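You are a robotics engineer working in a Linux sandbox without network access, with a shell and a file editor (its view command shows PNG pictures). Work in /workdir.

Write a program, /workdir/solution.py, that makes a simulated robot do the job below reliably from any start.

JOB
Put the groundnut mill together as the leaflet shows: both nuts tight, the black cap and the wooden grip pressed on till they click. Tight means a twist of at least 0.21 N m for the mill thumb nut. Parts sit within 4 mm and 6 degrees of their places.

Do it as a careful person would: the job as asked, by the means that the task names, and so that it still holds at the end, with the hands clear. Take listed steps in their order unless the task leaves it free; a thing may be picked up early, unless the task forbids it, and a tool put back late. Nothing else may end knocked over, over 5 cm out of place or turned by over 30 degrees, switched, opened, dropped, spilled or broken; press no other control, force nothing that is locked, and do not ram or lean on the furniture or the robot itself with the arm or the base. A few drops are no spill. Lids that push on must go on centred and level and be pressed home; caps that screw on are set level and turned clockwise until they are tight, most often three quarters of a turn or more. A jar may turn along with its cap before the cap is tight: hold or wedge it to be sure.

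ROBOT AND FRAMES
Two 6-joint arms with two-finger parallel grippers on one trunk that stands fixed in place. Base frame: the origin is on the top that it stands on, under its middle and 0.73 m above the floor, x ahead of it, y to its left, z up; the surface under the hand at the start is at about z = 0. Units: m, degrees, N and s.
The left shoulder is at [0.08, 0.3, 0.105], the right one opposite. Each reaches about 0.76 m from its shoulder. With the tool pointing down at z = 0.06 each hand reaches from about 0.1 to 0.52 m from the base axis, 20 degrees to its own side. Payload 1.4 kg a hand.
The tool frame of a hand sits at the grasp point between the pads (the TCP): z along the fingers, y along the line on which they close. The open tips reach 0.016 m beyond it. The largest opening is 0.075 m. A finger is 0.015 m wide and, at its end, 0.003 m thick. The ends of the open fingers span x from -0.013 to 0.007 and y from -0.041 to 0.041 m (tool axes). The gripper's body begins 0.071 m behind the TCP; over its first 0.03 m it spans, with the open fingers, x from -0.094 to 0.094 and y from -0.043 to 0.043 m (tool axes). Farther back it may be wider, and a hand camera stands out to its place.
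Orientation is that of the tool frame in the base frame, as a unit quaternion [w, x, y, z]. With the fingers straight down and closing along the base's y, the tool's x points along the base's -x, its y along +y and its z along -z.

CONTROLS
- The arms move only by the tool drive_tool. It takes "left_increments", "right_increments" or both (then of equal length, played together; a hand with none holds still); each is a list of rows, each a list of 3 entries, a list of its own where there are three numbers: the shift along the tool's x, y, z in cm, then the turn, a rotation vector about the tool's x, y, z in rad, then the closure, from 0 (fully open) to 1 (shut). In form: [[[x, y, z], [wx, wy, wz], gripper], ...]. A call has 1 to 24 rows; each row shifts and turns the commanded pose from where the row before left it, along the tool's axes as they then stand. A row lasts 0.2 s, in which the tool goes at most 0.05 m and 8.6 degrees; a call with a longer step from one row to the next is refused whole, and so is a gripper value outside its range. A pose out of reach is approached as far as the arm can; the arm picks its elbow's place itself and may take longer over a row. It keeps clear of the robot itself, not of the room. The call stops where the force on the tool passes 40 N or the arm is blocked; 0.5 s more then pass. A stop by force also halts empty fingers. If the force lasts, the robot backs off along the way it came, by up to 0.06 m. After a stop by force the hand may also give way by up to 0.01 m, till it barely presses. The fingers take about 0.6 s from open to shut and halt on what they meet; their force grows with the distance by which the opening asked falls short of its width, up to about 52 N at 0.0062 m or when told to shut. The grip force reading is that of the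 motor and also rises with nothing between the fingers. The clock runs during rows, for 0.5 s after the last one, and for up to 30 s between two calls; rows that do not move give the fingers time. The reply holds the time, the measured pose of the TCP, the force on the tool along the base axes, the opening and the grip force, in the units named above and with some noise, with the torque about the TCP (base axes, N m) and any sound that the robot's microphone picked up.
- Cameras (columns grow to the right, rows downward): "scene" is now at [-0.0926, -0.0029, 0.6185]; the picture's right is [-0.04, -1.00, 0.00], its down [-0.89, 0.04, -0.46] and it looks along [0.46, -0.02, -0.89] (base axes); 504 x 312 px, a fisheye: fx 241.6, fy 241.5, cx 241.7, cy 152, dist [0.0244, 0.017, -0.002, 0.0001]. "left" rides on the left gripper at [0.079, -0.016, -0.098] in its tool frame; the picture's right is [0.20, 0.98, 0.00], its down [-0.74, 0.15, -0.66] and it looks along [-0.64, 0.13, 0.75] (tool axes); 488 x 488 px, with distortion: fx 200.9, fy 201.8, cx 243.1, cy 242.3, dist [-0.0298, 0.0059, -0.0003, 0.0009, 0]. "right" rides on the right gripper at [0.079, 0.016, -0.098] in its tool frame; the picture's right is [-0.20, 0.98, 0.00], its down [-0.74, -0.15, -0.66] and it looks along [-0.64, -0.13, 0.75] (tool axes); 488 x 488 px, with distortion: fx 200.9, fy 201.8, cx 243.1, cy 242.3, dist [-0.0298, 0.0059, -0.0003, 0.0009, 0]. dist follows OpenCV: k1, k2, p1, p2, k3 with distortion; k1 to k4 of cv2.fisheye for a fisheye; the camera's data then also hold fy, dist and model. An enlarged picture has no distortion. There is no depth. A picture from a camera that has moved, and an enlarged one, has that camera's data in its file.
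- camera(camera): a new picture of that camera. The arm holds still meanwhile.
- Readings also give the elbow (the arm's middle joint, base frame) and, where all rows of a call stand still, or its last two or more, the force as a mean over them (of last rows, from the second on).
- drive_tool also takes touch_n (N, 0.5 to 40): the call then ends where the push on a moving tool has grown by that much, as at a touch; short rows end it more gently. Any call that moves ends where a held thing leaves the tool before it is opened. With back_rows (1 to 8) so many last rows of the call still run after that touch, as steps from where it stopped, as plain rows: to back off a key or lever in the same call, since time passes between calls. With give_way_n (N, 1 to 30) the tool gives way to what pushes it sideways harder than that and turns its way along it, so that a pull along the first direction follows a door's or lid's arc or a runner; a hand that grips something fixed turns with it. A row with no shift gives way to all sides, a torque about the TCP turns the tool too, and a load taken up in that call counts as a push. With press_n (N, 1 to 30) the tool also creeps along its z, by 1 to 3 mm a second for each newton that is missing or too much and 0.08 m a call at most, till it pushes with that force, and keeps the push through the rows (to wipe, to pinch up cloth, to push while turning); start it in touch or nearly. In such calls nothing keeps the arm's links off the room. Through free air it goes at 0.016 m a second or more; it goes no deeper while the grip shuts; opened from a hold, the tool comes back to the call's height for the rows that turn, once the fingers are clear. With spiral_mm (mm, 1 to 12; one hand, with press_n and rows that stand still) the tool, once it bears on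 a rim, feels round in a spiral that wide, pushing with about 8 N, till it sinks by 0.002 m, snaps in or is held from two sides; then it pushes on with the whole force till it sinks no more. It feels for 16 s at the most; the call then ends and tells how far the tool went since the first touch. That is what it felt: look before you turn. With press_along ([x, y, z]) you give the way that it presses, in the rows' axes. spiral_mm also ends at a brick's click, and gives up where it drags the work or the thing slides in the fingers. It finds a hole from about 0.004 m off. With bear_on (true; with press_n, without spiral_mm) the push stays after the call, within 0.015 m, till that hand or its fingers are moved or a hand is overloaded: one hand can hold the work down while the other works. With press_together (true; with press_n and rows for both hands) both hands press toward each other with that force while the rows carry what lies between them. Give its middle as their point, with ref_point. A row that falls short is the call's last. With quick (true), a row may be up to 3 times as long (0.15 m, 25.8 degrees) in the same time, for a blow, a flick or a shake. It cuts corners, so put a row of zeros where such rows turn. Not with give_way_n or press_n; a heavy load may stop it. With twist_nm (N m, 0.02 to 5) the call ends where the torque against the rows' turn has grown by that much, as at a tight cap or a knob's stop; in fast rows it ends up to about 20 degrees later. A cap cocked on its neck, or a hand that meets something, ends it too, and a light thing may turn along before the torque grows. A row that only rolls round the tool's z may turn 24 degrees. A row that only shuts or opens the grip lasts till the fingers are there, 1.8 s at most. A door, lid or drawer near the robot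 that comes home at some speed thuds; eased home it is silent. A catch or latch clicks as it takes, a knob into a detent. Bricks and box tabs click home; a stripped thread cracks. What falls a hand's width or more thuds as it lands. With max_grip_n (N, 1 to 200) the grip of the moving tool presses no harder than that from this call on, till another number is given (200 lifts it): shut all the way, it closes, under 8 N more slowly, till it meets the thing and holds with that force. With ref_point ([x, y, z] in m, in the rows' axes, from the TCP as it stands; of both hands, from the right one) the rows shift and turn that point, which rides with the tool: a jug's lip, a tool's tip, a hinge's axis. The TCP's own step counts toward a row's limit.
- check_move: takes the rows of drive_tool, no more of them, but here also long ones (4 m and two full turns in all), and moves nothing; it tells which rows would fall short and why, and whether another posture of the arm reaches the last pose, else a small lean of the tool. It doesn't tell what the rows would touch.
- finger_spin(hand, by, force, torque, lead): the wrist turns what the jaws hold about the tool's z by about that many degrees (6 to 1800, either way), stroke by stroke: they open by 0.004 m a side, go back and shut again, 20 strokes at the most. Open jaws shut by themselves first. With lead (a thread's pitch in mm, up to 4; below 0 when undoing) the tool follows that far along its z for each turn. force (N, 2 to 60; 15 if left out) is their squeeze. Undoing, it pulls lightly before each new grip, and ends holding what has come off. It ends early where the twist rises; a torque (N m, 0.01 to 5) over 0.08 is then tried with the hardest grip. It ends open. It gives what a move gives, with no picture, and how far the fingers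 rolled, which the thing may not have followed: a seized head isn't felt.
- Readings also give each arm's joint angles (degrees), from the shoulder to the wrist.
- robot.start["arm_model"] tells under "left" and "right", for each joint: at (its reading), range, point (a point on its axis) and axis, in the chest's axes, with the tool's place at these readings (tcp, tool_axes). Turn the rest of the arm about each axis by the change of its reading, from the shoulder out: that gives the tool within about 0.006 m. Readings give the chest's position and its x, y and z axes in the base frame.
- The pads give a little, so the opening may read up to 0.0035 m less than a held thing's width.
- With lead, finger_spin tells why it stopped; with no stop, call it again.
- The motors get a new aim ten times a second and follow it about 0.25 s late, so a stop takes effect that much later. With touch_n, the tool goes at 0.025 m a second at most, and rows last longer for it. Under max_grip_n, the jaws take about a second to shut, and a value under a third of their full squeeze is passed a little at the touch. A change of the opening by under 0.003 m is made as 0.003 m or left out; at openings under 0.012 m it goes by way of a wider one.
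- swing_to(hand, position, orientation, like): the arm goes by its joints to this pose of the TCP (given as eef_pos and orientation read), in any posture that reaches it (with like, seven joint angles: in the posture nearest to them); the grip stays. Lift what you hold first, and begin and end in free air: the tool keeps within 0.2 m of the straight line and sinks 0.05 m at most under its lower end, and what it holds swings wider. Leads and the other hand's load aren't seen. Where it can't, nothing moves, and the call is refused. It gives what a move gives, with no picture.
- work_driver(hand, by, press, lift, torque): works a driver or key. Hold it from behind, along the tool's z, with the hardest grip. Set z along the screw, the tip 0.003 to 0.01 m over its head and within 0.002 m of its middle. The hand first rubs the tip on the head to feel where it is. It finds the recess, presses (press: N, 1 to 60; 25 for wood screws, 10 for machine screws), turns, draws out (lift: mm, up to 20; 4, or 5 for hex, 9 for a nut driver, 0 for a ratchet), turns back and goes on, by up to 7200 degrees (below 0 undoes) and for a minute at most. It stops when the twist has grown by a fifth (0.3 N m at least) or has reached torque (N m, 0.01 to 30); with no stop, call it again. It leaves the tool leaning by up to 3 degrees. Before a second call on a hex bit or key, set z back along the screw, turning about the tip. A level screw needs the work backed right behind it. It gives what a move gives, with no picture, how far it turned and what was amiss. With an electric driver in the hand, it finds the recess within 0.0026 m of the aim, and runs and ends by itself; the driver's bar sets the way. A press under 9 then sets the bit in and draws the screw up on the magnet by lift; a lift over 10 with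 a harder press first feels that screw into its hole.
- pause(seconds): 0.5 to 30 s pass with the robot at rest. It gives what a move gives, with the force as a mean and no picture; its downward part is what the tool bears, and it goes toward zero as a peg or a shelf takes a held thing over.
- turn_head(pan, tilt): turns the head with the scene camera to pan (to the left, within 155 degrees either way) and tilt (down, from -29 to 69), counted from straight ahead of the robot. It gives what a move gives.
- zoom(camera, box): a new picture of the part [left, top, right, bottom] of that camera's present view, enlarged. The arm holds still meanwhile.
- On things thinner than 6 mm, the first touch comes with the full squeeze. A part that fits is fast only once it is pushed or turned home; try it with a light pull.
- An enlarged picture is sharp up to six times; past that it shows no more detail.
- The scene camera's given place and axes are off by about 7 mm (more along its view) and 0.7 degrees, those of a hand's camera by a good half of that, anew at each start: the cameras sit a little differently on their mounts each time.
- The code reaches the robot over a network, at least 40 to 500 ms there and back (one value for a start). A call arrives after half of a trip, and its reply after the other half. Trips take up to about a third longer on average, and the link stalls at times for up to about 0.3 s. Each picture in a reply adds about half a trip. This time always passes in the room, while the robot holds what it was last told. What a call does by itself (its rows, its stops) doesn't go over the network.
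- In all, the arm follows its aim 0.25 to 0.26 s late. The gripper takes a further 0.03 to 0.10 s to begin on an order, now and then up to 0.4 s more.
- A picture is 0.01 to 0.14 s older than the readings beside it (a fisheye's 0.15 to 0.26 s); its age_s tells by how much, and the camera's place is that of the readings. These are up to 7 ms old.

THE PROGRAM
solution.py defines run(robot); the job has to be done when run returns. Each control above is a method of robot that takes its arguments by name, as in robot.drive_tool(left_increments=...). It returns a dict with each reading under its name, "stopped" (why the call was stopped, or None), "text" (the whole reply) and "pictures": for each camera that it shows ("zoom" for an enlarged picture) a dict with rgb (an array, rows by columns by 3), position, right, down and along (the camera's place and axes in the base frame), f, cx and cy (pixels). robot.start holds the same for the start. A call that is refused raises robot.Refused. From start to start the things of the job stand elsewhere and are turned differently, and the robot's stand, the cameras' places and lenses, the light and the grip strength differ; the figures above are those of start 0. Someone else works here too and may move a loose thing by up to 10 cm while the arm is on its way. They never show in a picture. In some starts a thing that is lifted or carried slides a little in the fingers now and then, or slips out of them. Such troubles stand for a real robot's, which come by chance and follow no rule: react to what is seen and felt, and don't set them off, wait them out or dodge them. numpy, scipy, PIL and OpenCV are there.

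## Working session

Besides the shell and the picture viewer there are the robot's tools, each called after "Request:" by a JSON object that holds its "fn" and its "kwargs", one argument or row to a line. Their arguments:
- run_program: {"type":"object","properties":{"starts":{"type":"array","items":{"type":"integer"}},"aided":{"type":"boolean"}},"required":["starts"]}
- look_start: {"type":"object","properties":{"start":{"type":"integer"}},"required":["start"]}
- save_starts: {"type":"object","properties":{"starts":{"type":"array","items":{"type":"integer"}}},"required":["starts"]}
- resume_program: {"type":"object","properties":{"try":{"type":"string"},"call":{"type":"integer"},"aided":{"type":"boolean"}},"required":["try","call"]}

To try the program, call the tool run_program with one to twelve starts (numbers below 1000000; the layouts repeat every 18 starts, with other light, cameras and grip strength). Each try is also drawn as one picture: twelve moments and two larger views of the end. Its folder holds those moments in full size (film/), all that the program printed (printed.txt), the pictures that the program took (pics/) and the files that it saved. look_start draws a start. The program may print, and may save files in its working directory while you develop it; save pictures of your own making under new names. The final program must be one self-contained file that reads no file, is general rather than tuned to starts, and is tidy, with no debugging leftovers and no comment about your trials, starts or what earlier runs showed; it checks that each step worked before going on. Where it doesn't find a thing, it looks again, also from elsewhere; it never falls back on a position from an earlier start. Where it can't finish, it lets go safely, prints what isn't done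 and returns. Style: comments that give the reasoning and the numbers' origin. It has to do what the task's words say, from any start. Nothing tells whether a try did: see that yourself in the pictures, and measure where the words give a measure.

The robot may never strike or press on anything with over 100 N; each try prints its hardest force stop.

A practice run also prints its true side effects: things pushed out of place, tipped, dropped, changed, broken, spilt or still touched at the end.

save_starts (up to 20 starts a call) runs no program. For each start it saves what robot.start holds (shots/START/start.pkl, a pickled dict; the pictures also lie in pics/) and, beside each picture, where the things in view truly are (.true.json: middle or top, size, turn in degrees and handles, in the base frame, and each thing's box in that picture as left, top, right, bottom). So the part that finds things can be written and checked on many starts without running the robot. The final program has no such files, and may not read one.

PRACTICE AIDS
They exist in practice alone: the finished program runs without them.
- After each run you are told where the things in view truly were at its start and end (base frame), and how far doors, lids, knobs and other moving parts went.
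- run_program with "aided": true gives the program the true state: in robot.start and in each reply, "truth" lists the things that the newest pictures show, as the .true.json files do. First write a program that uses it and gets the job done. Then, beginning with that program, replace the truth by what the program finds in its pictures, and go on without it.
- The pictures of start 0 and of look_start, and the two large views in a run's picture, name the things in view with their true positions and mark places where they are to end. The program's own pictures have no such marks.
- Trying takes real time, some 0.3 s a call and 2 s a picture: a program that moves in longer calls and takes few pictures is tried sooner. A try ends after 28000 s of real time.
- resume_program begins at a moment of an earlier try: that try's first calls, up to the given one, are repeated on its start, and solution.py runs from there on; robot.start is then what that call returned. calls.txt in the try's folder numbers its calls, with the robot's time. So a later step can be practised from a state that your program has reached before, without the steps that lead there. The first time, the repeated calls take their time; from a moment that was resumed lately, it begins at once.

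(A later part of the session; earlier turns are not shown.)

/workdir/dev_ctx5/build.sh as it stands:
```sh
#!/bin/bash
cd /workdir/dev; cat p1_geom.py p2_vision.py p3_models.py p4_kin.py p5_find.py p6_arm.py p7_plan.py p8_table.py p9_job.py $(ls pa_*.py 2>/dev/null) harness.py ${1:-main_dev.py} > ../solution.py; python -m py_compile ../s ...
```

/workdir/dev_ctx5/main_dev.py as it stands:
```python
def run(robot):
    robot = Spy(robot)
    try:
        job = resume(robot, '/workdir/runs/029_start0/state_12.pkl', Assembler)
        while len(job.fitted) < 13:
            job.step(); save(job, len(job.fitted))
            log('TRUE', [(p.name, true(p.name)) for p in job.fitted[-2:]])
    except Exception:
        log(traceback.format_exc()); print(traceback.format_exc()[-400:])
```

```bash
cd /workdir; ls dev; wc -l dev/p*.py; cat dev/build.sh; cat dev/harness.py; cat dev/main_dev.py
```

```text
build.sh
dbg.py
err.pkl
exp2.py
exp3.py
expA.py
expB.py
expC.py
explib.py
harness.py
kin0.py
layouts.pkl
layouts_old.pkl
lg
log005.pkl
log006.pkl
main_dev.py
main_x.py
models0.py
mont.py
off.py
p1_geom.py
p2_vision.py
p3_models.py
p4_kin.py
p5_find.py
p6_arm.py
p7_plan.py
p8_table.py
p9_plan.py
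pa_handle.py
pb_job.py
pf.py
pfit.py
pic
plan17.py
s1.py
s10.py
s11.py
s12.py
s2.py
s3.py
s4.py
s5.py
s6.py
s7.py
s8.py
s9.py
t1.py
t10.py
t11.py
t12.py
t13.py
t2.py
t20.py
t21.py
t22.py
t23.py
t24.py
t25.py
t3.py
t30.py
t31.py
t32.py
t33.py
t34.py
t35.py
t36.py
t4.py
t40.py
t41.py
t42.py
t43.py
t44.py
t5.py
t50.py
t51.py
t52.py
t53.py
t6.py
t7.py
t8.py
t9.py
vw.py
   263 dev/p1_geom.py
   185 dev/p2_vision.py
    92 dev/p3_models.py
    89 dev/p4_kin.py
   137 dev/p5_find.py
   207 dev/p6_arm.py
   175 dev/p7_plan.py
   295 dev/p8_table.py
   180 dev/p9_plan.py
   233 dev/pa_handle.py
   287 dev/pb_job.py
     8 dev/pf.py
    45 dev/pfit.py
    53 dev/plan17.py
  2249 total
#!/bin/bash
cd /workdir/dev; cat p[1-9]_*.py p[a-b]_*.py harness.py ${1:-main_dev.py} > ../solution.py; python -m py_compile ../solution.py


# ======================= development harness (not in the final file)
import pickle, time, os, sys, traceback
np.set_printoptions(linewidth=200, suppress=True, precision=2)
LOG = open('log.txt', 'w')
def log(*a):
    print(f'[{Count.n}]', *a, file=LOG, flush=True)
class Count:
    n = 0
    last = -1
    arm = None
    truth = []
NAMES = {'bowl': 'paste bowl', 'spindle': 'mill spindle', 'worm': 'feed worm', 'hopper': 'mill hopper', 'bridge': 'bridge bar', 'collar': 'spacer collar', 'crank': 'mill crank', 'nut': 'mill thumb nut', 'cap': 'spindle cap', 'grip': 'crank grip', 'lower burr': 'lower burr', 'upper burr': 'upper burr'}
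def true(name):
    return ' '.join(f"{[round(c * 1000) for c in t['centre']]} yaw {t['yaw']:.0f} tilt {t['tilt']}" for t in Count.truth if t['name'] == NAMES[name])
class Spy:
    def __init__(s, r): s.r = r; s.start = r.start; s.Refused = r.Refused
    def __getattr__(s, k):
        f = getattr(s.r, k)
        def g(**kw):
            out = f(**kw); Count.n += 1
            if out.get('truth'):
                tr = out['truth']; Count.truth = tr['things'] if isinstance(tr, dict) else tr
            if k == 'drive_tool':
                h = 'left' if 'left_increments' in kw else 'right'
                extra = [l for l in out['text'].split('\n') if not l.startswith(('stops so far', 'left_', 'right_', 'time_s', 'chest', 'head pan', 'left joints', 'right joints'))]
                log('   drive', h[0], len(kw[h + '_increments']), {a: b for a, b in kw.items() if 'incr' not in a} or '', np.array(out[h + '_eef_pos']) * 1000,
                    'F', np.round(out[h + '_wrist_force']).astype(int), 'M', np.array(out[h + '_wrist_torque']), 'o %.1f' % (out[h + '_opening'] * 1000), 'g %.0f' % out[h + '_grip_force'], (out['stopped'] or '').split(';')[0][15:], ' '.join(extra).split('stopped in row')[0][:200])
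            return out
        return g
def overlay(view, scene, others=()):
    im = view.rgb.copy()
    for i, (s, T) in enumerate(scene):
        p, a = visible_edges(view, s, T, [x for j, x in enumerate(scene) if j != i] + list(others), 7)
        for u in (view.project(p) if len(p) else []): cv2.circle(im, tuple(np.round(u * 16).astype(int)), 12, (0, 255, 0), -1, cv2.LINE_AA, 4)
    return im
DUMP = open('views.pkl', 'wb')
def report(who, view, solids, T, sup, P, others, pivot):
    m = hull_of(solids).mean(0) if pivot is None else pivot
    name = next((k for k, v in KINDS.items() if v.solids is solids), 'stand' if solids[0] is STAND[0] else 'peg')
    log('   ', who, name, 'sup %.2f' % sup, 'd', (carry(T, m) - carry(P, m)) * 1000, 'r', turn_of(T @ inverse(P)) / DEG)
    cv2.imwrite(f'f{Count.n:04d}_{who}_{name.replace(" ", "")}.jpg', overlay(view, [(solids, T)], others)[..., ::-1])
    nm = lambda s: next((k for k, v in KINDS.items() if v.solids is s), None) or ('stand' if s[0] is STAND[0] else 'spindle' if len(s) < 3 else (abs(s[1].top[0, 1]) + 0.0006) * 2)
    pickle.dump(dict(n=Count.n, who=who, name=name, png=cv2.imencode('.png', view.rgb)[1], focal=view.focal, centre=view.centre, eye=view.eye, T=T, sup=sup, P=P, arm=Count.arm,
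                     others=[(nm(s), X) for s, X in others], truth=Count.truth), DUMP); DUMP.flush()
def caller():
    who = sys._getframe(2)
    while who.f_code.co_name.startswith('<'): who = who.f_back
    return who.f_code.co_name
_fit = fit
def fit(views, solids, T, others=(), spread=(5 * MM, 3 * DEG), prior=None, reach=4 * MM, pivot=None):
    out = _fit(views, solids, T, others, spread, prior, reach, pivot)
    if caller() not in ('judged', 'find_stand', 'locate', 'get_bearings', 'rise_of', 'see_hexagon'):
        report(caller(), views[0], solids, out[0], out[1], T if prior is None else prior, others, pivot)
    return out
_locate = locate
def locate(view, solids, T, others, spread, reach, pivot=None, wide=False):
    out = _locate(view, solids, T, others, spread, reach, pivot, wide)
    report(caller(), view, solids, out[0], out[1], T, others, pivot); return out
_travel = Table.travel
def travel(s, arm, goal, gap=None):
    t = time.time(); _travel(s, arm, goal, gap); log('travel', arm.side, 'q', np.round(arm.q / DEG), 't %.1f' % (time.time() - t))
Table.travel = travel
def wrap_method(cls, name, after):
    f = getattr(cls, name)
    def g(s, *a, **k):
        out = f(s, *a, **k); after(s, out, *a); return out
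    setattr(cls, name, g)
def _obs(s, T, *a):
    p = s.hold.part
    log('  OBS', p.name, (T[:3, 3] - s.stand[:3, 3]) * 1000, 'lean', T[:2, 2] / DEG, 'yaw %.1f' % (yaw_of(T) / DEG), 'TRUE', true(p.name))
wrap_method(Fitter, 'observe', _obs)
_take = Fitter.take_hold
def take(s, part, m):
    T = m.source @ m.grasp.tool; Z = m.target @ m.grasp.tool
    f = lambda T: 'head %.0f tilt %.0f' % (np.arctan2(-T[0, 1], T[1, 1]) / DEG, np.arccos(-T[2, 2]) / DEG)
    log('=== TAKE', part.name, m.arm.side, 'merit %.2f' % m.merit, 'at', part.middle * 1000, f(T), '->', f(Z), 'pt', m.grasp.point * 1000, 'twist %.0f' % (m.twist / DEG), 'SEAT' if m.seat else m.target[:2, 3] * 1000); return _take(s, part, m)
Fitter.take_hold = take
wrap_method(Fitter, 'see_peg', lambda s, d, *a: log('  PEG', d * 1000))
wrap_method(Fitter, 'lower', lambda s, ok, goal, *a: log('  LOWERED', ok, '%.1f' % ((s.hold.pose - goal)[2, 3] / MM)))
def _rise(s, r, arm, part, *a):
    log('  RISE', part.name, '%.1f' % (r / MM), 'TRUE', true(part.name))
    cv2.imwrite(f'f{Count.n:04d}_inspect.jpg', overlay(Count.view, [(part.kind.solids, shifted(part.T, r * UP))], s.scene(part))[..., ::-1])
wrap_method(Fitter, 'rise_of', _rise)
wrap_method(Assembler, 'see_handle', lambda s, T, arm: log('  HANDLE', (inverse(arm.tool) @ T @ [PIN * MM, 0, 0.0356, 1])[:3] / MM, turn_of(inverse(s.stand @ SEATS[CRANK].place) @ T) / DEG, true('crank')))
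wrap_method(Assembler, 'see_hexagon', lambda s, o: log('  HEX %.0f' % (yaw_of(s.fitted[1].T) / DEG), true('spindle')))
wrap_method(Assembler, 'widest_swivel', lambda s, o, n: log('SWIVEL', o[0].side, len(o[1]) * 7, '%.0f' % (np.arccos(-o[1][0, 2, 2]) / DEG)))
wrap_method(Arm, 'learn', lambda s, o, *a: log('   learn', s.side, s.offsets / DEG, s.drift * 1000, turn_of(s.bias) / DEG))
def _surv(s, o):
    log('SURVEY', s.stand[:2, 3] * 1000, [(p.name, np.round(p.middle[:2] * 1000).astype(int).tolist()) for p in s.loose])
    log('TRUTH', [(t['name'], [round(c * 1000) for c in t['centre']], t['tilt']) for t in Count.truth])
wrap_method(Table, 'survey', _surv)
def _head(s, v, *a):
    pickle.dump(dict(rgb=v.rgb, focal=v.focal, centre=v.centre, eye=v.eye, truth=Count.truth), open(f'head{Count.n:04d}.pkl', 'wb'))
wrap_method(Table, 'head_view', _head)
_print = print
def print(*a, **k):
    if 'file' not in k and a and str(a[0]).startswith('Mishap'):
        log('TROUBLE', *a[1:]); return _print(Count.n, str(a[1])[:60], end='; ')
    _print(*a, **k)
_look = Arm.look
def look(s, *a):
    Count.view = _look(s, *a); Count.arm = (s.side, s.q.copy(), s.linkage.tool(s.q), s.mount, s.opening); return Count.view
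Arm.look = look
wrap_method(Arm, 'send', lambda s, o, *a: log('   sag', (s.aim - s.q) / DEG, 'q', s.q / DEG))
def pack(job):
    P = lambda p: p and (p.name, p.T)
    arms = [{k: v for k, v in a.__dict__.items() if k not in ('robot', 'linkage', 'reply', 'lens')} for a in job.arms]
    d = {k: v for k, v in job.__dict__.items() if k not in ('robot', 'arms', 'loose', 'fitted', 'hold', 'head', 'move')}
    lens = lambda v: {k: x for k, x in v.__dict__.items() if k not in ('rgb', 'log')}
    return dict(d=d, arms=arms, links=[a.linkage.__dict__ for a in job.arms], lenses=[lens(a.lens) for a in job.arms], loose=[P(p) for p in job.loose], fitted=[P(p) for p in job.fitted], head=lens(job.head), n=Count.n)
def unpack(S, robot, cls):
    def make(c, d):
        o = c.__new__(c); o.__dict__.update(d); return o
    job = make(cls, S['d']); job.robot = robot; job.hold = None; job.sounds = []
    job.arms = [make(Arm, dict(a, robot=robot, sounds=job.sounds, linkage=make(Linkage, k), lens=make(View, l))) for a, k, l in zip(S['arms'], S['links'], S['lenses'])]
    job.loose = [Part(*p) for p in S['loose']]; job.fitted = [Part(*p) for p in S['fitted']]
    job.head = make(View, S['head'])
    for a in job.arms:
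        if not hasattr(a, 'offsets'):
            a.offsets = np.zeros(6); a.sightings = []; a.bias, a.drift = a.at_mill; a.at_mill = None
    Count.n = S['n']; return job
def save(job, tag):
    pickle.dump(pack(job), open(f'state_{tag}.pkl', 'wb')); log('#### saved', tag, 'cpu %.0f' % time.process_time())
def resume(robot, path, cls):
    return unpack(pickle.load(open(path, 'rb')), robot, cls)
def run(robot):
    robot = Spy(robot)
    try:
        job = Assembler(robot); job.begin()
        for step in range(len(job.fitted), 13):
            job.do_step(step); save(job, step + 1)
        for arm in job.arms: job.park(arm)
        print('DONE')
    except Exception:
        log(traceback.format_exc()); print(traceback.format_exc()[-300:])
```

```bash
cd /workdir/dev; cat p1_geom.py p2_vision.py p3_models.py
```

```text
import numpy as np
import cv2
from scipy.optimize import least_squares
from scipy.sparse.csgraph import dijkstra
from scipy.spatial import ConvexHull, cKDTree
from scipy.spatial.transform import Rotation

# ----------------------------------------------------------------------------
# Poses are 4 x 4 matrices. Lengths are metres; MM and DEG make numbers legible.
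# ----------------------------------------------------------------------------
MM, DEG = 1e-3, np.pi / 180
UP = np.array([0.0, 0.0, 1.0])


def unit(v):
    v = np.asarray(v, float)
    return v / np.maximum(np.linalg.norm(v, axis=-1, keepdims=True), 1e-12)


def length(v):
    return float(np.linalg.norm(v))


def wrap(angle, period=2 * np.pi):
    return (angle + period / 2) % period - period / 2


def turn(vector):
    return cv2.Rodrigues(np.asarray(vector, float))[0]


def turn_of(matrix):
    return Rotation.from_matrix(matrix[:3, :3]).as_rotvec()


def pose(place=(0, 0, 0), axes=None):
    T = np.eye(4)
    T[:3, 3] = place
    if axes is not None:
        T[:3, :3] = axes
    return T


def upright(place, yaw=0.0):
    return pose(place, turn(UP * yaw))


def inverse(T):
    return pose(-T[:3, :3].T @ T[:3, 3], T[:3, :3].T)


def carry(T, points):
    return np.asarray(points, float) @ T[:3, :3].T + T[:3, 3]


def shifted(T, by):
    return pose(T[:3, 3] + by, T[:3, :3])


def turned_about(T, vector, point):
    R = turn(vector)
    return pose(R @ (T[:3, 3] - point) + point, R @ T[:3, :3])


def yaw_of(T):
    return float(np.arctan2(T[1, 0], T[0, 0]))


def angle_between(a, b):
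    return float(np.arctan2(length(np.cross(a, b)), np.dot(a, b)))


def swing(a, b):
    """The shortest turn that takes direction a to direction b."""
    return unit(np.cross(a, b)) * angle_between(a, b)


def around(points, margin):
    """The points, each moved by a margin in all six directions."""
    return np.vstack([points + margin * way for way in np.vstack([np.eye(3), -np.eye(3)])])


def blend(A, B, share):
    return pose(A[:3, 3] + share * (B[:3, 3] - A[:3, 3]),
                A[:3, :3] @ turn(share * turn_of(inverse(A) @ B)))


# ----------------------------------------------------------------------------
# Solids. Each gives what a ray meets first, and points on its edges as seen
# from an eye, `spacing` radians apart.
# ----------------------------------------------------------------------------
def line_points(a, b, step):
    n = max(int(round(length(b - a) / step)), 1)
    share = (np.arange(n)[:, None] + 0.5) / n
    return a + share * (b - a), np.tile(unit(b - a), (n, 1))


class Lathe:
    """A turned solid. The profile lists (radius, height) in mm; a third entry
    of 0 marks a rounded corner, which shows no edge of its own."""

    def __init__(self, profile, at=(0, 0), colour=None, outline=True):
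        self.r = np.array([p[0] for p in profile]) * MM
        self.z = np.array([p[1] for p in profile]) * MM
        self.sharp = [len(p) < 3 or p[2] for p in profile]
        self.at = np.array([at[0], at[1], 0]) * MM
        self.colour, self.outline = colour, outline

    def hull(self):
        a = np.arange(12) * np.pi / 6
        return np.vstack([np.c_[r * np.cos(a), r * np.sin(a), 0 * a + z]
                          for r, z in zip(self.r, self.z)]) + self.at

    def skin(self, step):
        rings = []
        for r0, z0, r1, z1 in zip(self.r, self.z, self.r[1:], self.z[1:]):
            for share in np.linspace(0, 1, int(np.hypot(r1 - r0, z1 - z0) / step) + 2):
                r, z = r0 + share * (r1 - r0), z0 + share * (z1 - z0)
                a = np.linspace(0, 2 * np.pi, int(2 * np.pi * r / step) + 3)[1:]
                rings.append(np.c_[r * np.cos(a), r * np.sin(a), 0 * a + z])
        return np.vstack(rings) + self.at

    def edges(self, eye, spacing):
        found, step = [], spacing * length(self.at + self.z.mean() * UP - eye)
        for r, z, sharp in zip(self.r, self.z, self.sharp):
            if sharp and r > 0:
                n = max(int(2 * np.pi * r / step), 12)
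                a = (np.arange(n) + 0.5) * 2 * np.pi / n
                found.append((np.c_[r * np.cos(a), r * np.sin(a), 0 * a + z] + self.at,
                              np.c_[-np.sin(a), np.cos(a), 0 * a]))
        e = eye - self.at
        for r0, z0, r1, z1 in zip(self.r, self.z, self.r[1:], self.z[1:]):
            if z1 <= z0 or not self.outline:
                continue  # flats and bores have no outline
            # A cone's outline is where its tangent plane holds the eye.
            c = (r0 + (r1 - r0) * (e[2] - z0) / (z1 - z0)) / max(np.hypot(e[0], e[1]), 1e-9)
            if abs(c) < 1:
                for a in np.arctan2(e[1], e[0]) + np.array([-1, 1]) * np.arccos(c):
                    out = np.array([np.cos(a), np.sin(a), 0])
                    found.append(line_points(self.at + r0 * out + z0 * UP,
                                             self.at + r1 * out + z1 * UP, step))
        return found

    def hit(self, origin, rays):
        """Distance along each unit ray to the surface (inf for a miss)."""
        o = origin - self.at
        best = np.full(len(rays), np.inf)
        dz, flat = rays[:, 2], rays[:, 0] ** 2 + rays[:, 1] ** 2
        across, start = rays[:, :2] @ o[:2], o[0] ** 2 + o[1] ** 2
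        with np.errstate(all="ignore"):
            for r0, z0, r1, z1 in zip(self.r, self.z, self.r[1:], self.z[1:]):
                if z0 == z1:
                    t = (z0 - o[2]) / dz
                    rr = start + 2 * t * across + t * t * flat
                    ok = (t > 0) & (rr >= min(r0, r1) ** 2) & (rr <= max(r0, r1) ** 2)
                    best = np.where(ok & (t < best), t, best)
                    continue
                k = (r1 - r0) / (z1 - z0)
                m = r0 + k * (o[2] - z0)
                a, b = flat - (k * dz) ** 2, across - m * k * dz
                root = np.sqrt(b * b - a * (start - m * m))
                for t in ((-b - root) / a, (-b + root) / a):
                    z = o[2] + t * dz
                    ok = (t > 0) & (z >= min(z0, z1)) & (z <= max(z0, z1))
                    best = np.where(ok & (t < best), t, best)
        return best


class Block:
    """A convex solid between two polygons with corresponding corners (mm)."""

    def __init__(self, bottom, top, colour=None, posts=True):
        self.bottom, self.top = np.array(bottom, float) * MM, np.array(top, float) * MM
        self.colour, self.posts = colour, posts
        b, t, n = self.bottom, self.top, len(bottom)
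        faces = [b[:3], t[:3]] + [(b[i], b[(i + 1) % n], t[i]) for i in range(n)]
        normals = unit([np.cross(f[1] - f[0], f[2] - f[0]) for f in faces])
        inward = np.array([f[0] for f in faces]) - self.hull().mean(0)
        self.normals = normals * np.sign(np.sum(normals * inward, 1))[:, None]
        self.limits = (self.hull() @ self.normals.T).max(0)

    def hull(self):
        return np.vstack([self.bottom, self.top])

    def skin(self, step):
        middle = self.top.mean(0)
        rings = []
        for a, b in ((self.bottom, self.top), (self.top, 0 * self.top + middle)):
            count = int(np.linalg.norm(b - a, axis=1).max() / step) + 2
            rings += [a + share * (b - a) for share in np.linspace(0, 1, count)]
        return np.vstack([np.linspace(p, q, int(length(q - p) / step) + 2)
                          for ring in rings for p, q in zip(ring, np.roll(ring, 1, 0))])

    def edges(self, eye, spacing):
        b, t, n, step = self.bottom, self.top, len(self.top), spacing * length(self.hull().mean(0) - eye)
        lines = [(ring[i], ring[(i + 1) % n]) for ring in (b, t) for i in range(n)]
        if self.posts:
            lines += list(zip(b, t))
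        return [line_points(p, q, step) for p, q in lines]

    def hit(self, origin, rays):
        speed = rays @ self.normals.T
        with np.errstate(all="ignore"):
            t = (self.limits - self.normals @ origin) / speed
        enter = np.where(speed < 0, t, -np.inf).max(1)
        leave = np.where(speed > 0, t, np.inf).min(1)
        return np.where((enter < leave) & (enter > 0), enter, np.inf)


class Placed:
    """Solids at a pose within a larger model."""

    def __init__(self, solids, T):
        self.solids, self.T = solids, T

    def hull(self):
        return carry(self.T, hull_of(self.solids))

    def edges(self, eye, spacing):
        return [(carry(self.T, points), along @ self.T[:3, :3].T) for solid in self.solids
                for points, along in solid.edges(carry(inverse(self.T), eye), spacing)]

    def hit(self, origin, rays):
        return first_hit([(self.solids, self.T)], origin, rays)


def prism(outline, z0, z1, colour=None, **how):
    return Block([(x, y, z0) for x, y in outline], [(x, y, z1) for x, y in outline], colour, **how)


def box(x0, x1, y0, y1, z0, z1, colour=None, **how):
    return prism([(x0, y0), (x1, y0), (x1, y1), (x0, y1)], z0, z1, colour, **how)


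def rounded(half_x, half_y, radius):
    return [(sx * (half_x - radius) + radius * np.cos(a), sy * (half_y - radius) + radius * np.sin(a))
            for k, (sx, sy) in enumerate([(1, 1), (-1, 1), (-1, -1), (1, -1)])
            for a in (k + np.linspace(0, 1, 4)) * np.pi / 2]


def hexagon(flats, at=(0, 0)):
    a = np.arange(6) * np.pi / 3
    return np.c_[np.cos(a), np.sin(a)] * flats / np.sqrt(3) + at


def first_hit(scene, eye, rays):
    """Distance along rays to a scene, which is a list of (solids, pose)."""
    best = np.full(len(rays), np.inf)
    for solids, T in scene:
        origin, local = carry(inverse(T), eye), rays @ T[:3, :3]
        for solid in solids:
            best = np.minimum(best, solid.hit(origin, local))
    return best


def hull_of(solids):
    return np.vstack([solid.hull() for solid in solids])


def skin_of(solids, step):
    """Points on the solids' surfaces, about one to a cube of side `step`."""
    points = np.vstack([solid.skin(step) for solid in solids])
    return points[np.unique(np.round(points / (0.7 * step)), axis=0, return_index=True)[1]]


# ----------------------------------------------------------------------------
# Pictures, and fitting a model's edges to them.
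# ----------------------------------------------------------------------------
class View:
    """A picture with its camera. eye is the camera's pose (right, down, along)."""

    def __init__(self, picture, eye=None):
        self.rgb = np.asarray(picture["rgb"])
        self.height, self.width = self.rgb.shape[:2]
        self.focal = np.array([picture["f"], picture.get("fy", picture["f"])], float)
        self.centre = np.array([picture["cx"], picture["cy"]], float)
        self.model, self.dist = picture.get("model"), picture.get("dist")
        axes = np.array([picture["right"], picture["down"], picture["along"]], float).T
        u, _, vt = np.linalg.svd(axes)
        self.eye = pose(picture["position"], u @ vt) if eye is None else eye
        # Logarithms make an edge as strong in shade as in bright light.
        self.log = cv2.GaussianBlur(np.log(self.rgb.astype(np.float32) + 12), (0, 0), 0.8)

    def project(self, points):
        c = carry(inverse(self.eye), np.atleast_2d(points))
        xy = c[..., :2] / np.maximum(c[..., 2:], 1e-3)
        rr = np.sum(xy * xy, -1, keepdims=True) if self.model else None
        if self.model == "fisheye":
            a = np.arctan(np.sqrt(rr))
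            xy = unit(xy) * a * (1 + sum(k * a ** (2 * i + 2) for i, k in enumerate(self.dist)))
        elif self.model:
            k1, k2, p1, p2 = self.dist[:4]
            x, y, rr = xy[:, :1], xy[:, 1:], np.minimum(rr, 4.0)
            xy = xy * (1 + k1 * rr + k2 * rr * rr) + np.hstack(
                [2 * p1 * x * y + p2 * (rr + 2 * x * x), p1 * (rr + 2 * y * y) + 2 * p2 * x * y])
        return xy * self.focal + self.centre

    def inside(self, pixels, margin=0):
        return np.all((pixels >= margin) & (pixels <= np.array([self.width, self.height]) - 1 - margin), -1)

    def box_around(self, points):
        """A square box for zoom that holds the points, as far as the picture goes."""
        pixels = np.clip(self.project(points), 0, [self.width, self.height])
        side = int(np.clip(np.ptp(pixels, axis=0).max(), 84, self.height))  # 84 px: six times enlarged
        corner = (pixels.min(0) + pixels.max(0) - side) / 2
        left, top = np.clip(corner, 0, [self.width - side, self.height - side]).astype(int).tolist()
        return [left, top, left + side, top + side]

    def pick(self, image, pixels, beyond):
        """The image's values at the nearest pixels; `beyond` outside of it."""
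        column = np.clip(pixels[..., 0] + 0.5, 0, self.width - 1).astype(int)
        row = np.clip(pixels[..., 1] + 0.5, 0, self.height - 1).astype(int)
        return np.where(self.inside(pixels), image[row, column], beyond)

    def sample(self, image, pixels):
        pixels = np.asarray(pixels, np.float32)
        return cv2.remap(image, pixels[..., 0], pixels[..., 1], cv2.INTER_LINEAR,
                         borderMode=cv2.BORDER_REPLICATE)


def visible_edges(view, solids, T, others, spacing=5.0):
    """Points on the edges that the view shows of a model at T, with their
    directions, about `spacing` pixels apart."""
    eye = view.eye[:3, 3]
    local_eye = carry(inverse(T), eye)
    found = [edge for solid in solids for edge in solid.edges(local_eye, spacing / view.focal[0])]
    points = carry(T, np.vstack([p for p, _ in found]))
    along = np.vstack([d for _, d in found]) @ T[:3, :3].T
    keep = view.inside(view.project(points), 3) & ((points - eye) @ view.eye[:3, 2] > 0.02)
    points, along = points[keep], along[keep]
    far = np.linalg.norm(points - eye, axis=1)
    keep = first_hit([(solids, T)] + list(others), eye, unit(points - eye)) > far - 0.7 * MM
    return points[keep], along[keep]


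def edge_normals(view, points, along):
    pixels = view.project(points)
    tangent = unit(view.project(points + 0.2 * MM * along) - pixels)
    return pixels, tangent, np.c_[-tangent[:, 1], tangent[:, 0]]


def edge_profiles(view, pixels, tangent, normal, reach):
    """How much like an edge (0 to 1) the picture is at each whole pixel up to
    `reach` along each normal, and that edge's offset to a fraction of a pixel."""
    offsets = np.arange(-reach - 2, reach + 3, dtype=float)
    line = pixels[:, None] + offsets[None, :, None] * normal[:, None]
    strips = [view.sample(view.log, line + s * tangent[:, None]) for s in (-1.5, 0, 1.5)]
    mean = sum(strips) / 3
    across = np.linalg.norm(mean[:, 2:] - mean[:, :-2], axis=2) / 2
    lengthwise = np.linalg.norm(strips[2] - strips[0], axis=2)[:, 2:-2] / 3
    left, mid, right = across[:, :-2], across[:, 1:-1], across[:, 2:]
    peak = (mid > left) & (mid >= right)
    fine = offsets[2:-2] + np.where(peak, (right - left) / (2 * (2 * mid - left - right) + 1e-9), 0)
    # Sensor grain gives slopes of about 0.015 a pixel; clear edges 0.05 and more.
    strength = mid ** 2 / (mid ** 2 + 0.04 ** 2 + (2 * lengthwise) ** 2)
    return np.where(peak, strength, 0), fine


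def fit(views, solids, T, others=(), spread=(5 * MM, 3 * DEG), prior=None, reach=4 * MM, pivot=None):
    """Moves the model from T until its edges lie on the pictures' edges.

    Each edge point is drawn to the picture's edges within a window that
    narrows from `reach` to about a pixel. `spread` is how far the model may
    plausibly be from `prior`: shift and turn, each one number or one for each
    axis of the frame, about `pivot` (else the model's middle). Returns the pose, the share of the edges that the
    pictures bear out, and the covariance (shift, turn) about the model's middle."""
    prior = T if prior is None else prior
    hull = hull_of(solids)
    middle = (hull.min(0) + hull.max(0)) / 2 if pivot is None else pivot
    stiffness = np.diag(1 / np.r_[np.ones(3) * spread[0], np.ones(3) * spread[1]] ** 2)
    support, H = 0.0, stiffness
    for stage in range(7):
        gathered = []
        centre = carry(T, middle)
        for view in views:
            points, along = visible_edges(view, solids, T, others)
            if len(points) < 5:
                continue
            pixels, tangent, normal = edge_normals(view, points, along)
            scale = view.focal[0] / length(points.mean(0) - view.eye[:3, 3])
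            window = max(reach * scale * 0.55 ** stage if stage < 5 else 0, 1.2)
            strength, offset = edge_profiles(view, pixels, tangent, normal, int(min(2 * window + 2, 60)))
            slope = np.stack([np.sum((view.project(points + 1e-4 * e) - pixels) * normal, 1) / 1e-4
                              for e in np.eye(3)], 1)
            gathered.append((np.hstack([slope, np.cross(points - centre, slope)]), strength, offset, window))
        if not gathered:
            return T, 0.0, np.linalg.inv(stiffness)
        away = np.r_[centre - carry(prior, middle), turn_of(T @ inverse(prior))]
        step = np.zeros(6)
        for _ in range(5):
            H, g, borne = stiffness.copy(), -stiffness @ (away + step), []
            for J, strength, offset, window in gathered:
                miss = offset - (J @ step)[:, None]
                pull = strength * np.exp(-0.5 * (miss / window) ** 2)
                total = pull.sum(1) + 0.15  # the 0.15 stands for "no edge here"
                # Neighbouring points err alike, so each counts as 2 px off at best.
                weight = pull.sum(1) / total / (4 + window ** 2)
                H += J.T @ (J * weight[:, None])
                g += J.T @ ((pull * miss).sum(1) / total / (4 + window ** 2))
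                borne.append(pull.max(1))
            step += np.linalg.solve(H, g)
        support = float(np.concatenate(borne).mean())
        T = shifted(turned_about(T, step[3:], centre), step[:3])
    return T, support, np.linalg.inv(H)


def edge_support(view, solids, T, others):
    """The share of a model's visible edges that the picture shows where they should be."""
    points, along = visible_edges(view, solids, T, others)
    if len(points) < 5:
        return 0.0
    return float(edge_profiles(view, *edge_normals(view, points, along), 2)[0].max(1).mean())


def slide_to_edges(view, solids, T, others, reach):
    """Slides the model across the view, by up to `reach`, to where its edges
    match best. Returns the pose there and the match (0 to 1)."""
    depth = (carry(T, hull_of(solids).mean(0)) - view.eye[:3, 3]) @ view.eye[:3, 2]
    points, along = visible_edges(view, solids, T, others, spacing=8)
    if len(points) < 8:
        return T, 0.0
    pixels, _, normal = edge_normals(view, points, along)
    span = reach * view.focal[0] / depth
    stride = max(span / 24, 1.0)
    soft = cv2.GaussianBlur(view.log, (0, 0), 0.7 * stride)
    slopes = [cv2.Sobel(soft, -1, 1 - i, i) * (stride + 1) / 16 for i in (0, 1)]
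    steps = np.arange(-span, span + stride / 2, stride)
    shifts = np.stack(np.meshgrid(steps, steps), -1).reshape(-1, 2)
    at = pixels + shifts[:, None]
    gx, gy = (view.sample(slope, at) for slope in slopes)
    across = np.sum((gx * normal[:, :1] + gy * normal[:, 1:]) ** 2, 2)
    lengthwise = np.sum((gy * normal[:, :1] - gx * normal[:, 1:]) ** 2, 2)
    match = (across / (across + 0.04 ** 2 + 4 * lengthwise)).mean(1)
    best = int(np.argmax(match))
    return shifted(T, view.eye[:3, :2] @ (shifts[best] * depth / view.focal)), float(match[best])


def locate(view, solids, T, others, spread, reach, pivot=None, wide=False):
    """Fits a model that may be up to `reach` from T: across the view, and if the
    search is `wide`, along it too. Returns its pose and support."""
    hull = carry(T, hull_of(solids))
    line = hull.mean(0) - view.eye[:3, 3]
    # Depths are so close together that the model's outline moves by about 1.5 mm from one to the next.
    count = int(reach / length(line) * np.ptp(hull, axis=0).max() / (3 * MM)) + 1 if wide else 0
    slid = sorted((slide_to_edges(view, solids, shifted(T, unit(line) * reach * n / max(count, 1)), others, reach)
                   for n in range(-count, count + 1)), key=lambda start: -start[1])
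    return max((fit([view], solids, start, others, spread, T, 3 * MM, pivot)[:2]
                for start in [T] + [start for start, _ in slid[:3]]), key=lambda f: f[1])


# ----------------------------------------------------------------------------
# The mill's parts (mm), measured in enlarged pictures. Each stands on z = 0.
# ----------------------------------------------------------------------------
POST, PIN = 72, 94  # how far the posts and the crank's pin are from the spindle

STAND = [box(-99.5, 99.5, -64.8, 64.8, 3.5, 20.6, "wood"),
         prism(rounded(89.8, 51.3, 18.2), 20.6, 30, "red", posts=False),
         Lathe([(14.8, 30), (14.8, 60.5, 0), (13.8, 61.5), (6.9, 61.5), (5.3, 60.4), (5.3, 30, 0)], colour="red")]
for end in (-POST, POST):
    STAND += [Lathe([(9.3, 30), (7.7, 38, 0), (7.7, 120.2), (0, 120.2)], (end, 0), "red"),
              Lathe([(4.5, 120.2), (4.5, 152.5, 0), (3.95, 152.6, 0), (3.95, 177, 0), (3, 178), (0, 178)], (end, 0))]

HOLDER = [box(-40, 40, -35, 35, 0, 45, "wood")]

MODELS = {
    "bowl": [Lathe([(50.9, 0), (56.1, 33, 0), (56.4, 34), (52.8, 34), (48.3, 3.6), (18.5, 3.6), (18.5, 22.3),
                    (16.4, 22.3), (16.4, 0)], colour="light")],
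    "spindle": [Lathe([(3.5, 0, 0), (5, 1.5, 0), (5, 160), (0, 160)]),
                Lathe([(3.5, 176, 0), (3.5, 184.3, 0), (2, 187), (0, 187)]), prism(hexagon(8.5), 160, 174.2),
                Block(np.c_[hexagon(8.5), [174.2] * 6], np.c_[hexagon(6.6), [176] * 6])],
    "lower burr": [Lathe([(27.9, 0), (27.9, 15), (5.5, 15), (5.5, 0)], colour="dark")],
    "upper burr": [Lathe([(27.9, 0), (27.9, 15), (13, 15), (13, 19), (11, 21), (5.5, 21), (5.5, 0)], colour="light")],
    "worm": [Lathe([(0, 0), (9.5, 0), (9.5, 34), (5.6, 34), (5.6, 0, 0)], colour="light"),
             Lathe([(9.5, 3, 0), (12.1, 5, 0), (12.1, 27, 0), (9.5, 30, 0)], colour="light", outline=False)],
    "hopper": [Lathe([(23.5, 0), (52.9, 34.1), (52.9, 46), (49.3, 46), (49.3, 34.2), (21, 0)], colour="red")],
    "bridge": [box(-62, -10, -7.1, 7.1, 0.6, 13.3, "light"), box(10, 62, -7.1, 7.1, 0.6, 13.3, "light")],
    "nut": [Lathe([(0, 0), (8.7, 0), (8.7, 6, 0), (14.7, 6), (14.7, 18.2, 0), (14, 19), (4, 19), (4, 1, 0)],
                  colour="gold")],
    "collar": [Lathe([(11, 0), (11, 30), (6.8, 30), (5.4, 28.6), (5.4, 0)], colour="light")],
    "crank": [Lathe([(12.3, 0), (12.3, 14.3), (4.6, 14.3), (4.6, 0, 0)], colour="red"),
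              box(11, 83, -6.8, 6.8, 0.7, 10.6, "red"),
              Lathe([(0, 0), (12, 0), (12, 14.5), (0, 14.5)], (PIN, 0), "red"),
              Lathe([(4, 14.5), (4, 38.3, 0), (2.3, 41), (0, 41)], (PIN, 0))],
    "cap": [Lathe([(0, 0), (11, 0), (11, 16), (6.5, 19.7, 0), (0, 20)], colour="dark")],
    "grip": [Lathe([(0, 0), (11, 0, 0), (11.8, 1), (11.8, 28, 0), (14.2, 42, 0), (12, 54.3, 0), (8, 56, 0),
                    (0, 56)], colour="wood")],
}
for end in (-1, 1):
    MODELS["hopper"] += [Lathe([(5.2, 26), (11, 26), (11, 52), (5.2, 52), (5.2, 26.1, 0)], (end * POST, 0), "red"),
                         box(*sorted([end * 51, end * 62]), -5.4, 5.4, 35, 46, "red")]
for x, bore in ((-POST, 5.3), (0, 5.9), (POST, 5.3)):
    MODELS["bridge"].append(Lathe([(12, 0), (12, 14), (bore, 14), (bore, 0)], (x, 0), "light"))


def hand_solids(opening):
    """What of its own hand the hand camera sees, a little oversize (tool axes)."""
    solids = [box(-94, 13, -52, 52, -101, -62)]
    for s in (-1, 1):
        def section(x0, x1, thick, z):
            y = s * (opening / MM / 2 - 0.6)
            return [(x0, y, z), (x1, y, z), (x1, y + s * thick, z), (x0, y + s * min(thick, 9), z)]
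        knuckle = section(-18, 8.5, 7, -5)
        solids += [Block(section(-2, 8, 4, 17), knuckle), Block(knuckle, section(-62, 11, 28, -62))]
    return solids


class Kind:
    """A sort of part. period is the turn about its axis after which it looks the
    same (0 for a round part); shade is a grey's (cool, bright), see Colours."""

    def __init__(self, name, solids, colour, period=0.0, shade=None, bore=None):
        self.name, self.solids, self.colour = name, solids, colour
        self.period, self.shade = period, shade
        self.bore = bore and [Lathe([bore, (bore[0], bore[1] - 1, 0)])]
        hull = hull_of(solids)
        self.middle = (hull.min(0) + hull.max(0)) / 2
        self.size = float(np.max(hull.max(0) - self.middle))
        self.skin = skin_of(solids, 4 * MM)
        # Points of the main colour: a few well within the part, many on its skin, and its corners.
        painted = [s for s in solids if s.colour == colour] or solids
        skins = [(skin_of([s], self.size / 3), s.hull().mean(0)) for s in painted]
        self.core = np.vstack([skin + 3 * MM * unit(middle - skin) for skin, middle in skins])
        self.patch = skin_of(painted, self.size / 8)
        self.corners = hull_of(painted)[ConvexHull(hull_of(painted)).vertices]


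KINDS = {k.name: k for k in [
    Kind("plate", STAND[1:3], "red", np.pi), Kind("holder", HOLDER, "wood", np.pi),
    Kind("bowl", MODELS["bowl"], "light", shade=(0.11, 0.0)),
    Kind("spindle", MODELS["spindle"], "light"),
    Kind("lower burr", MODELS["lower burr"], "dark", shade=(0.2, -0.5), bore=(5.5, 15)),
    Kind("upper burr", MODELS["upper burr"], "light", shade=(0.19, 0.05), bore=(5.5, 21)),
    Kind("worm", MODELS["worm"], "light", shade=(0.17, -0.1)),
    Kind("hopper", MODELS["hopper"], "red", np.pi),
    Kind("bridge", MODELS["bridge"], "light", np.pi, shade=(0.19, 0.05)),
    Kind("nut", MODELS["nut"], "gold"),
    Kind("collar", MODELS["collar"], "light", shade=(0.09, 0.2)),
    Kind("crank", MODELS["crank"], "red", 2 * np.pi),
    Kind("cap", MODELS["cap"], "dark", shade=(0.19, -0.75)),
    Kind("grip", MODELS["grip"], "wood")]}
```

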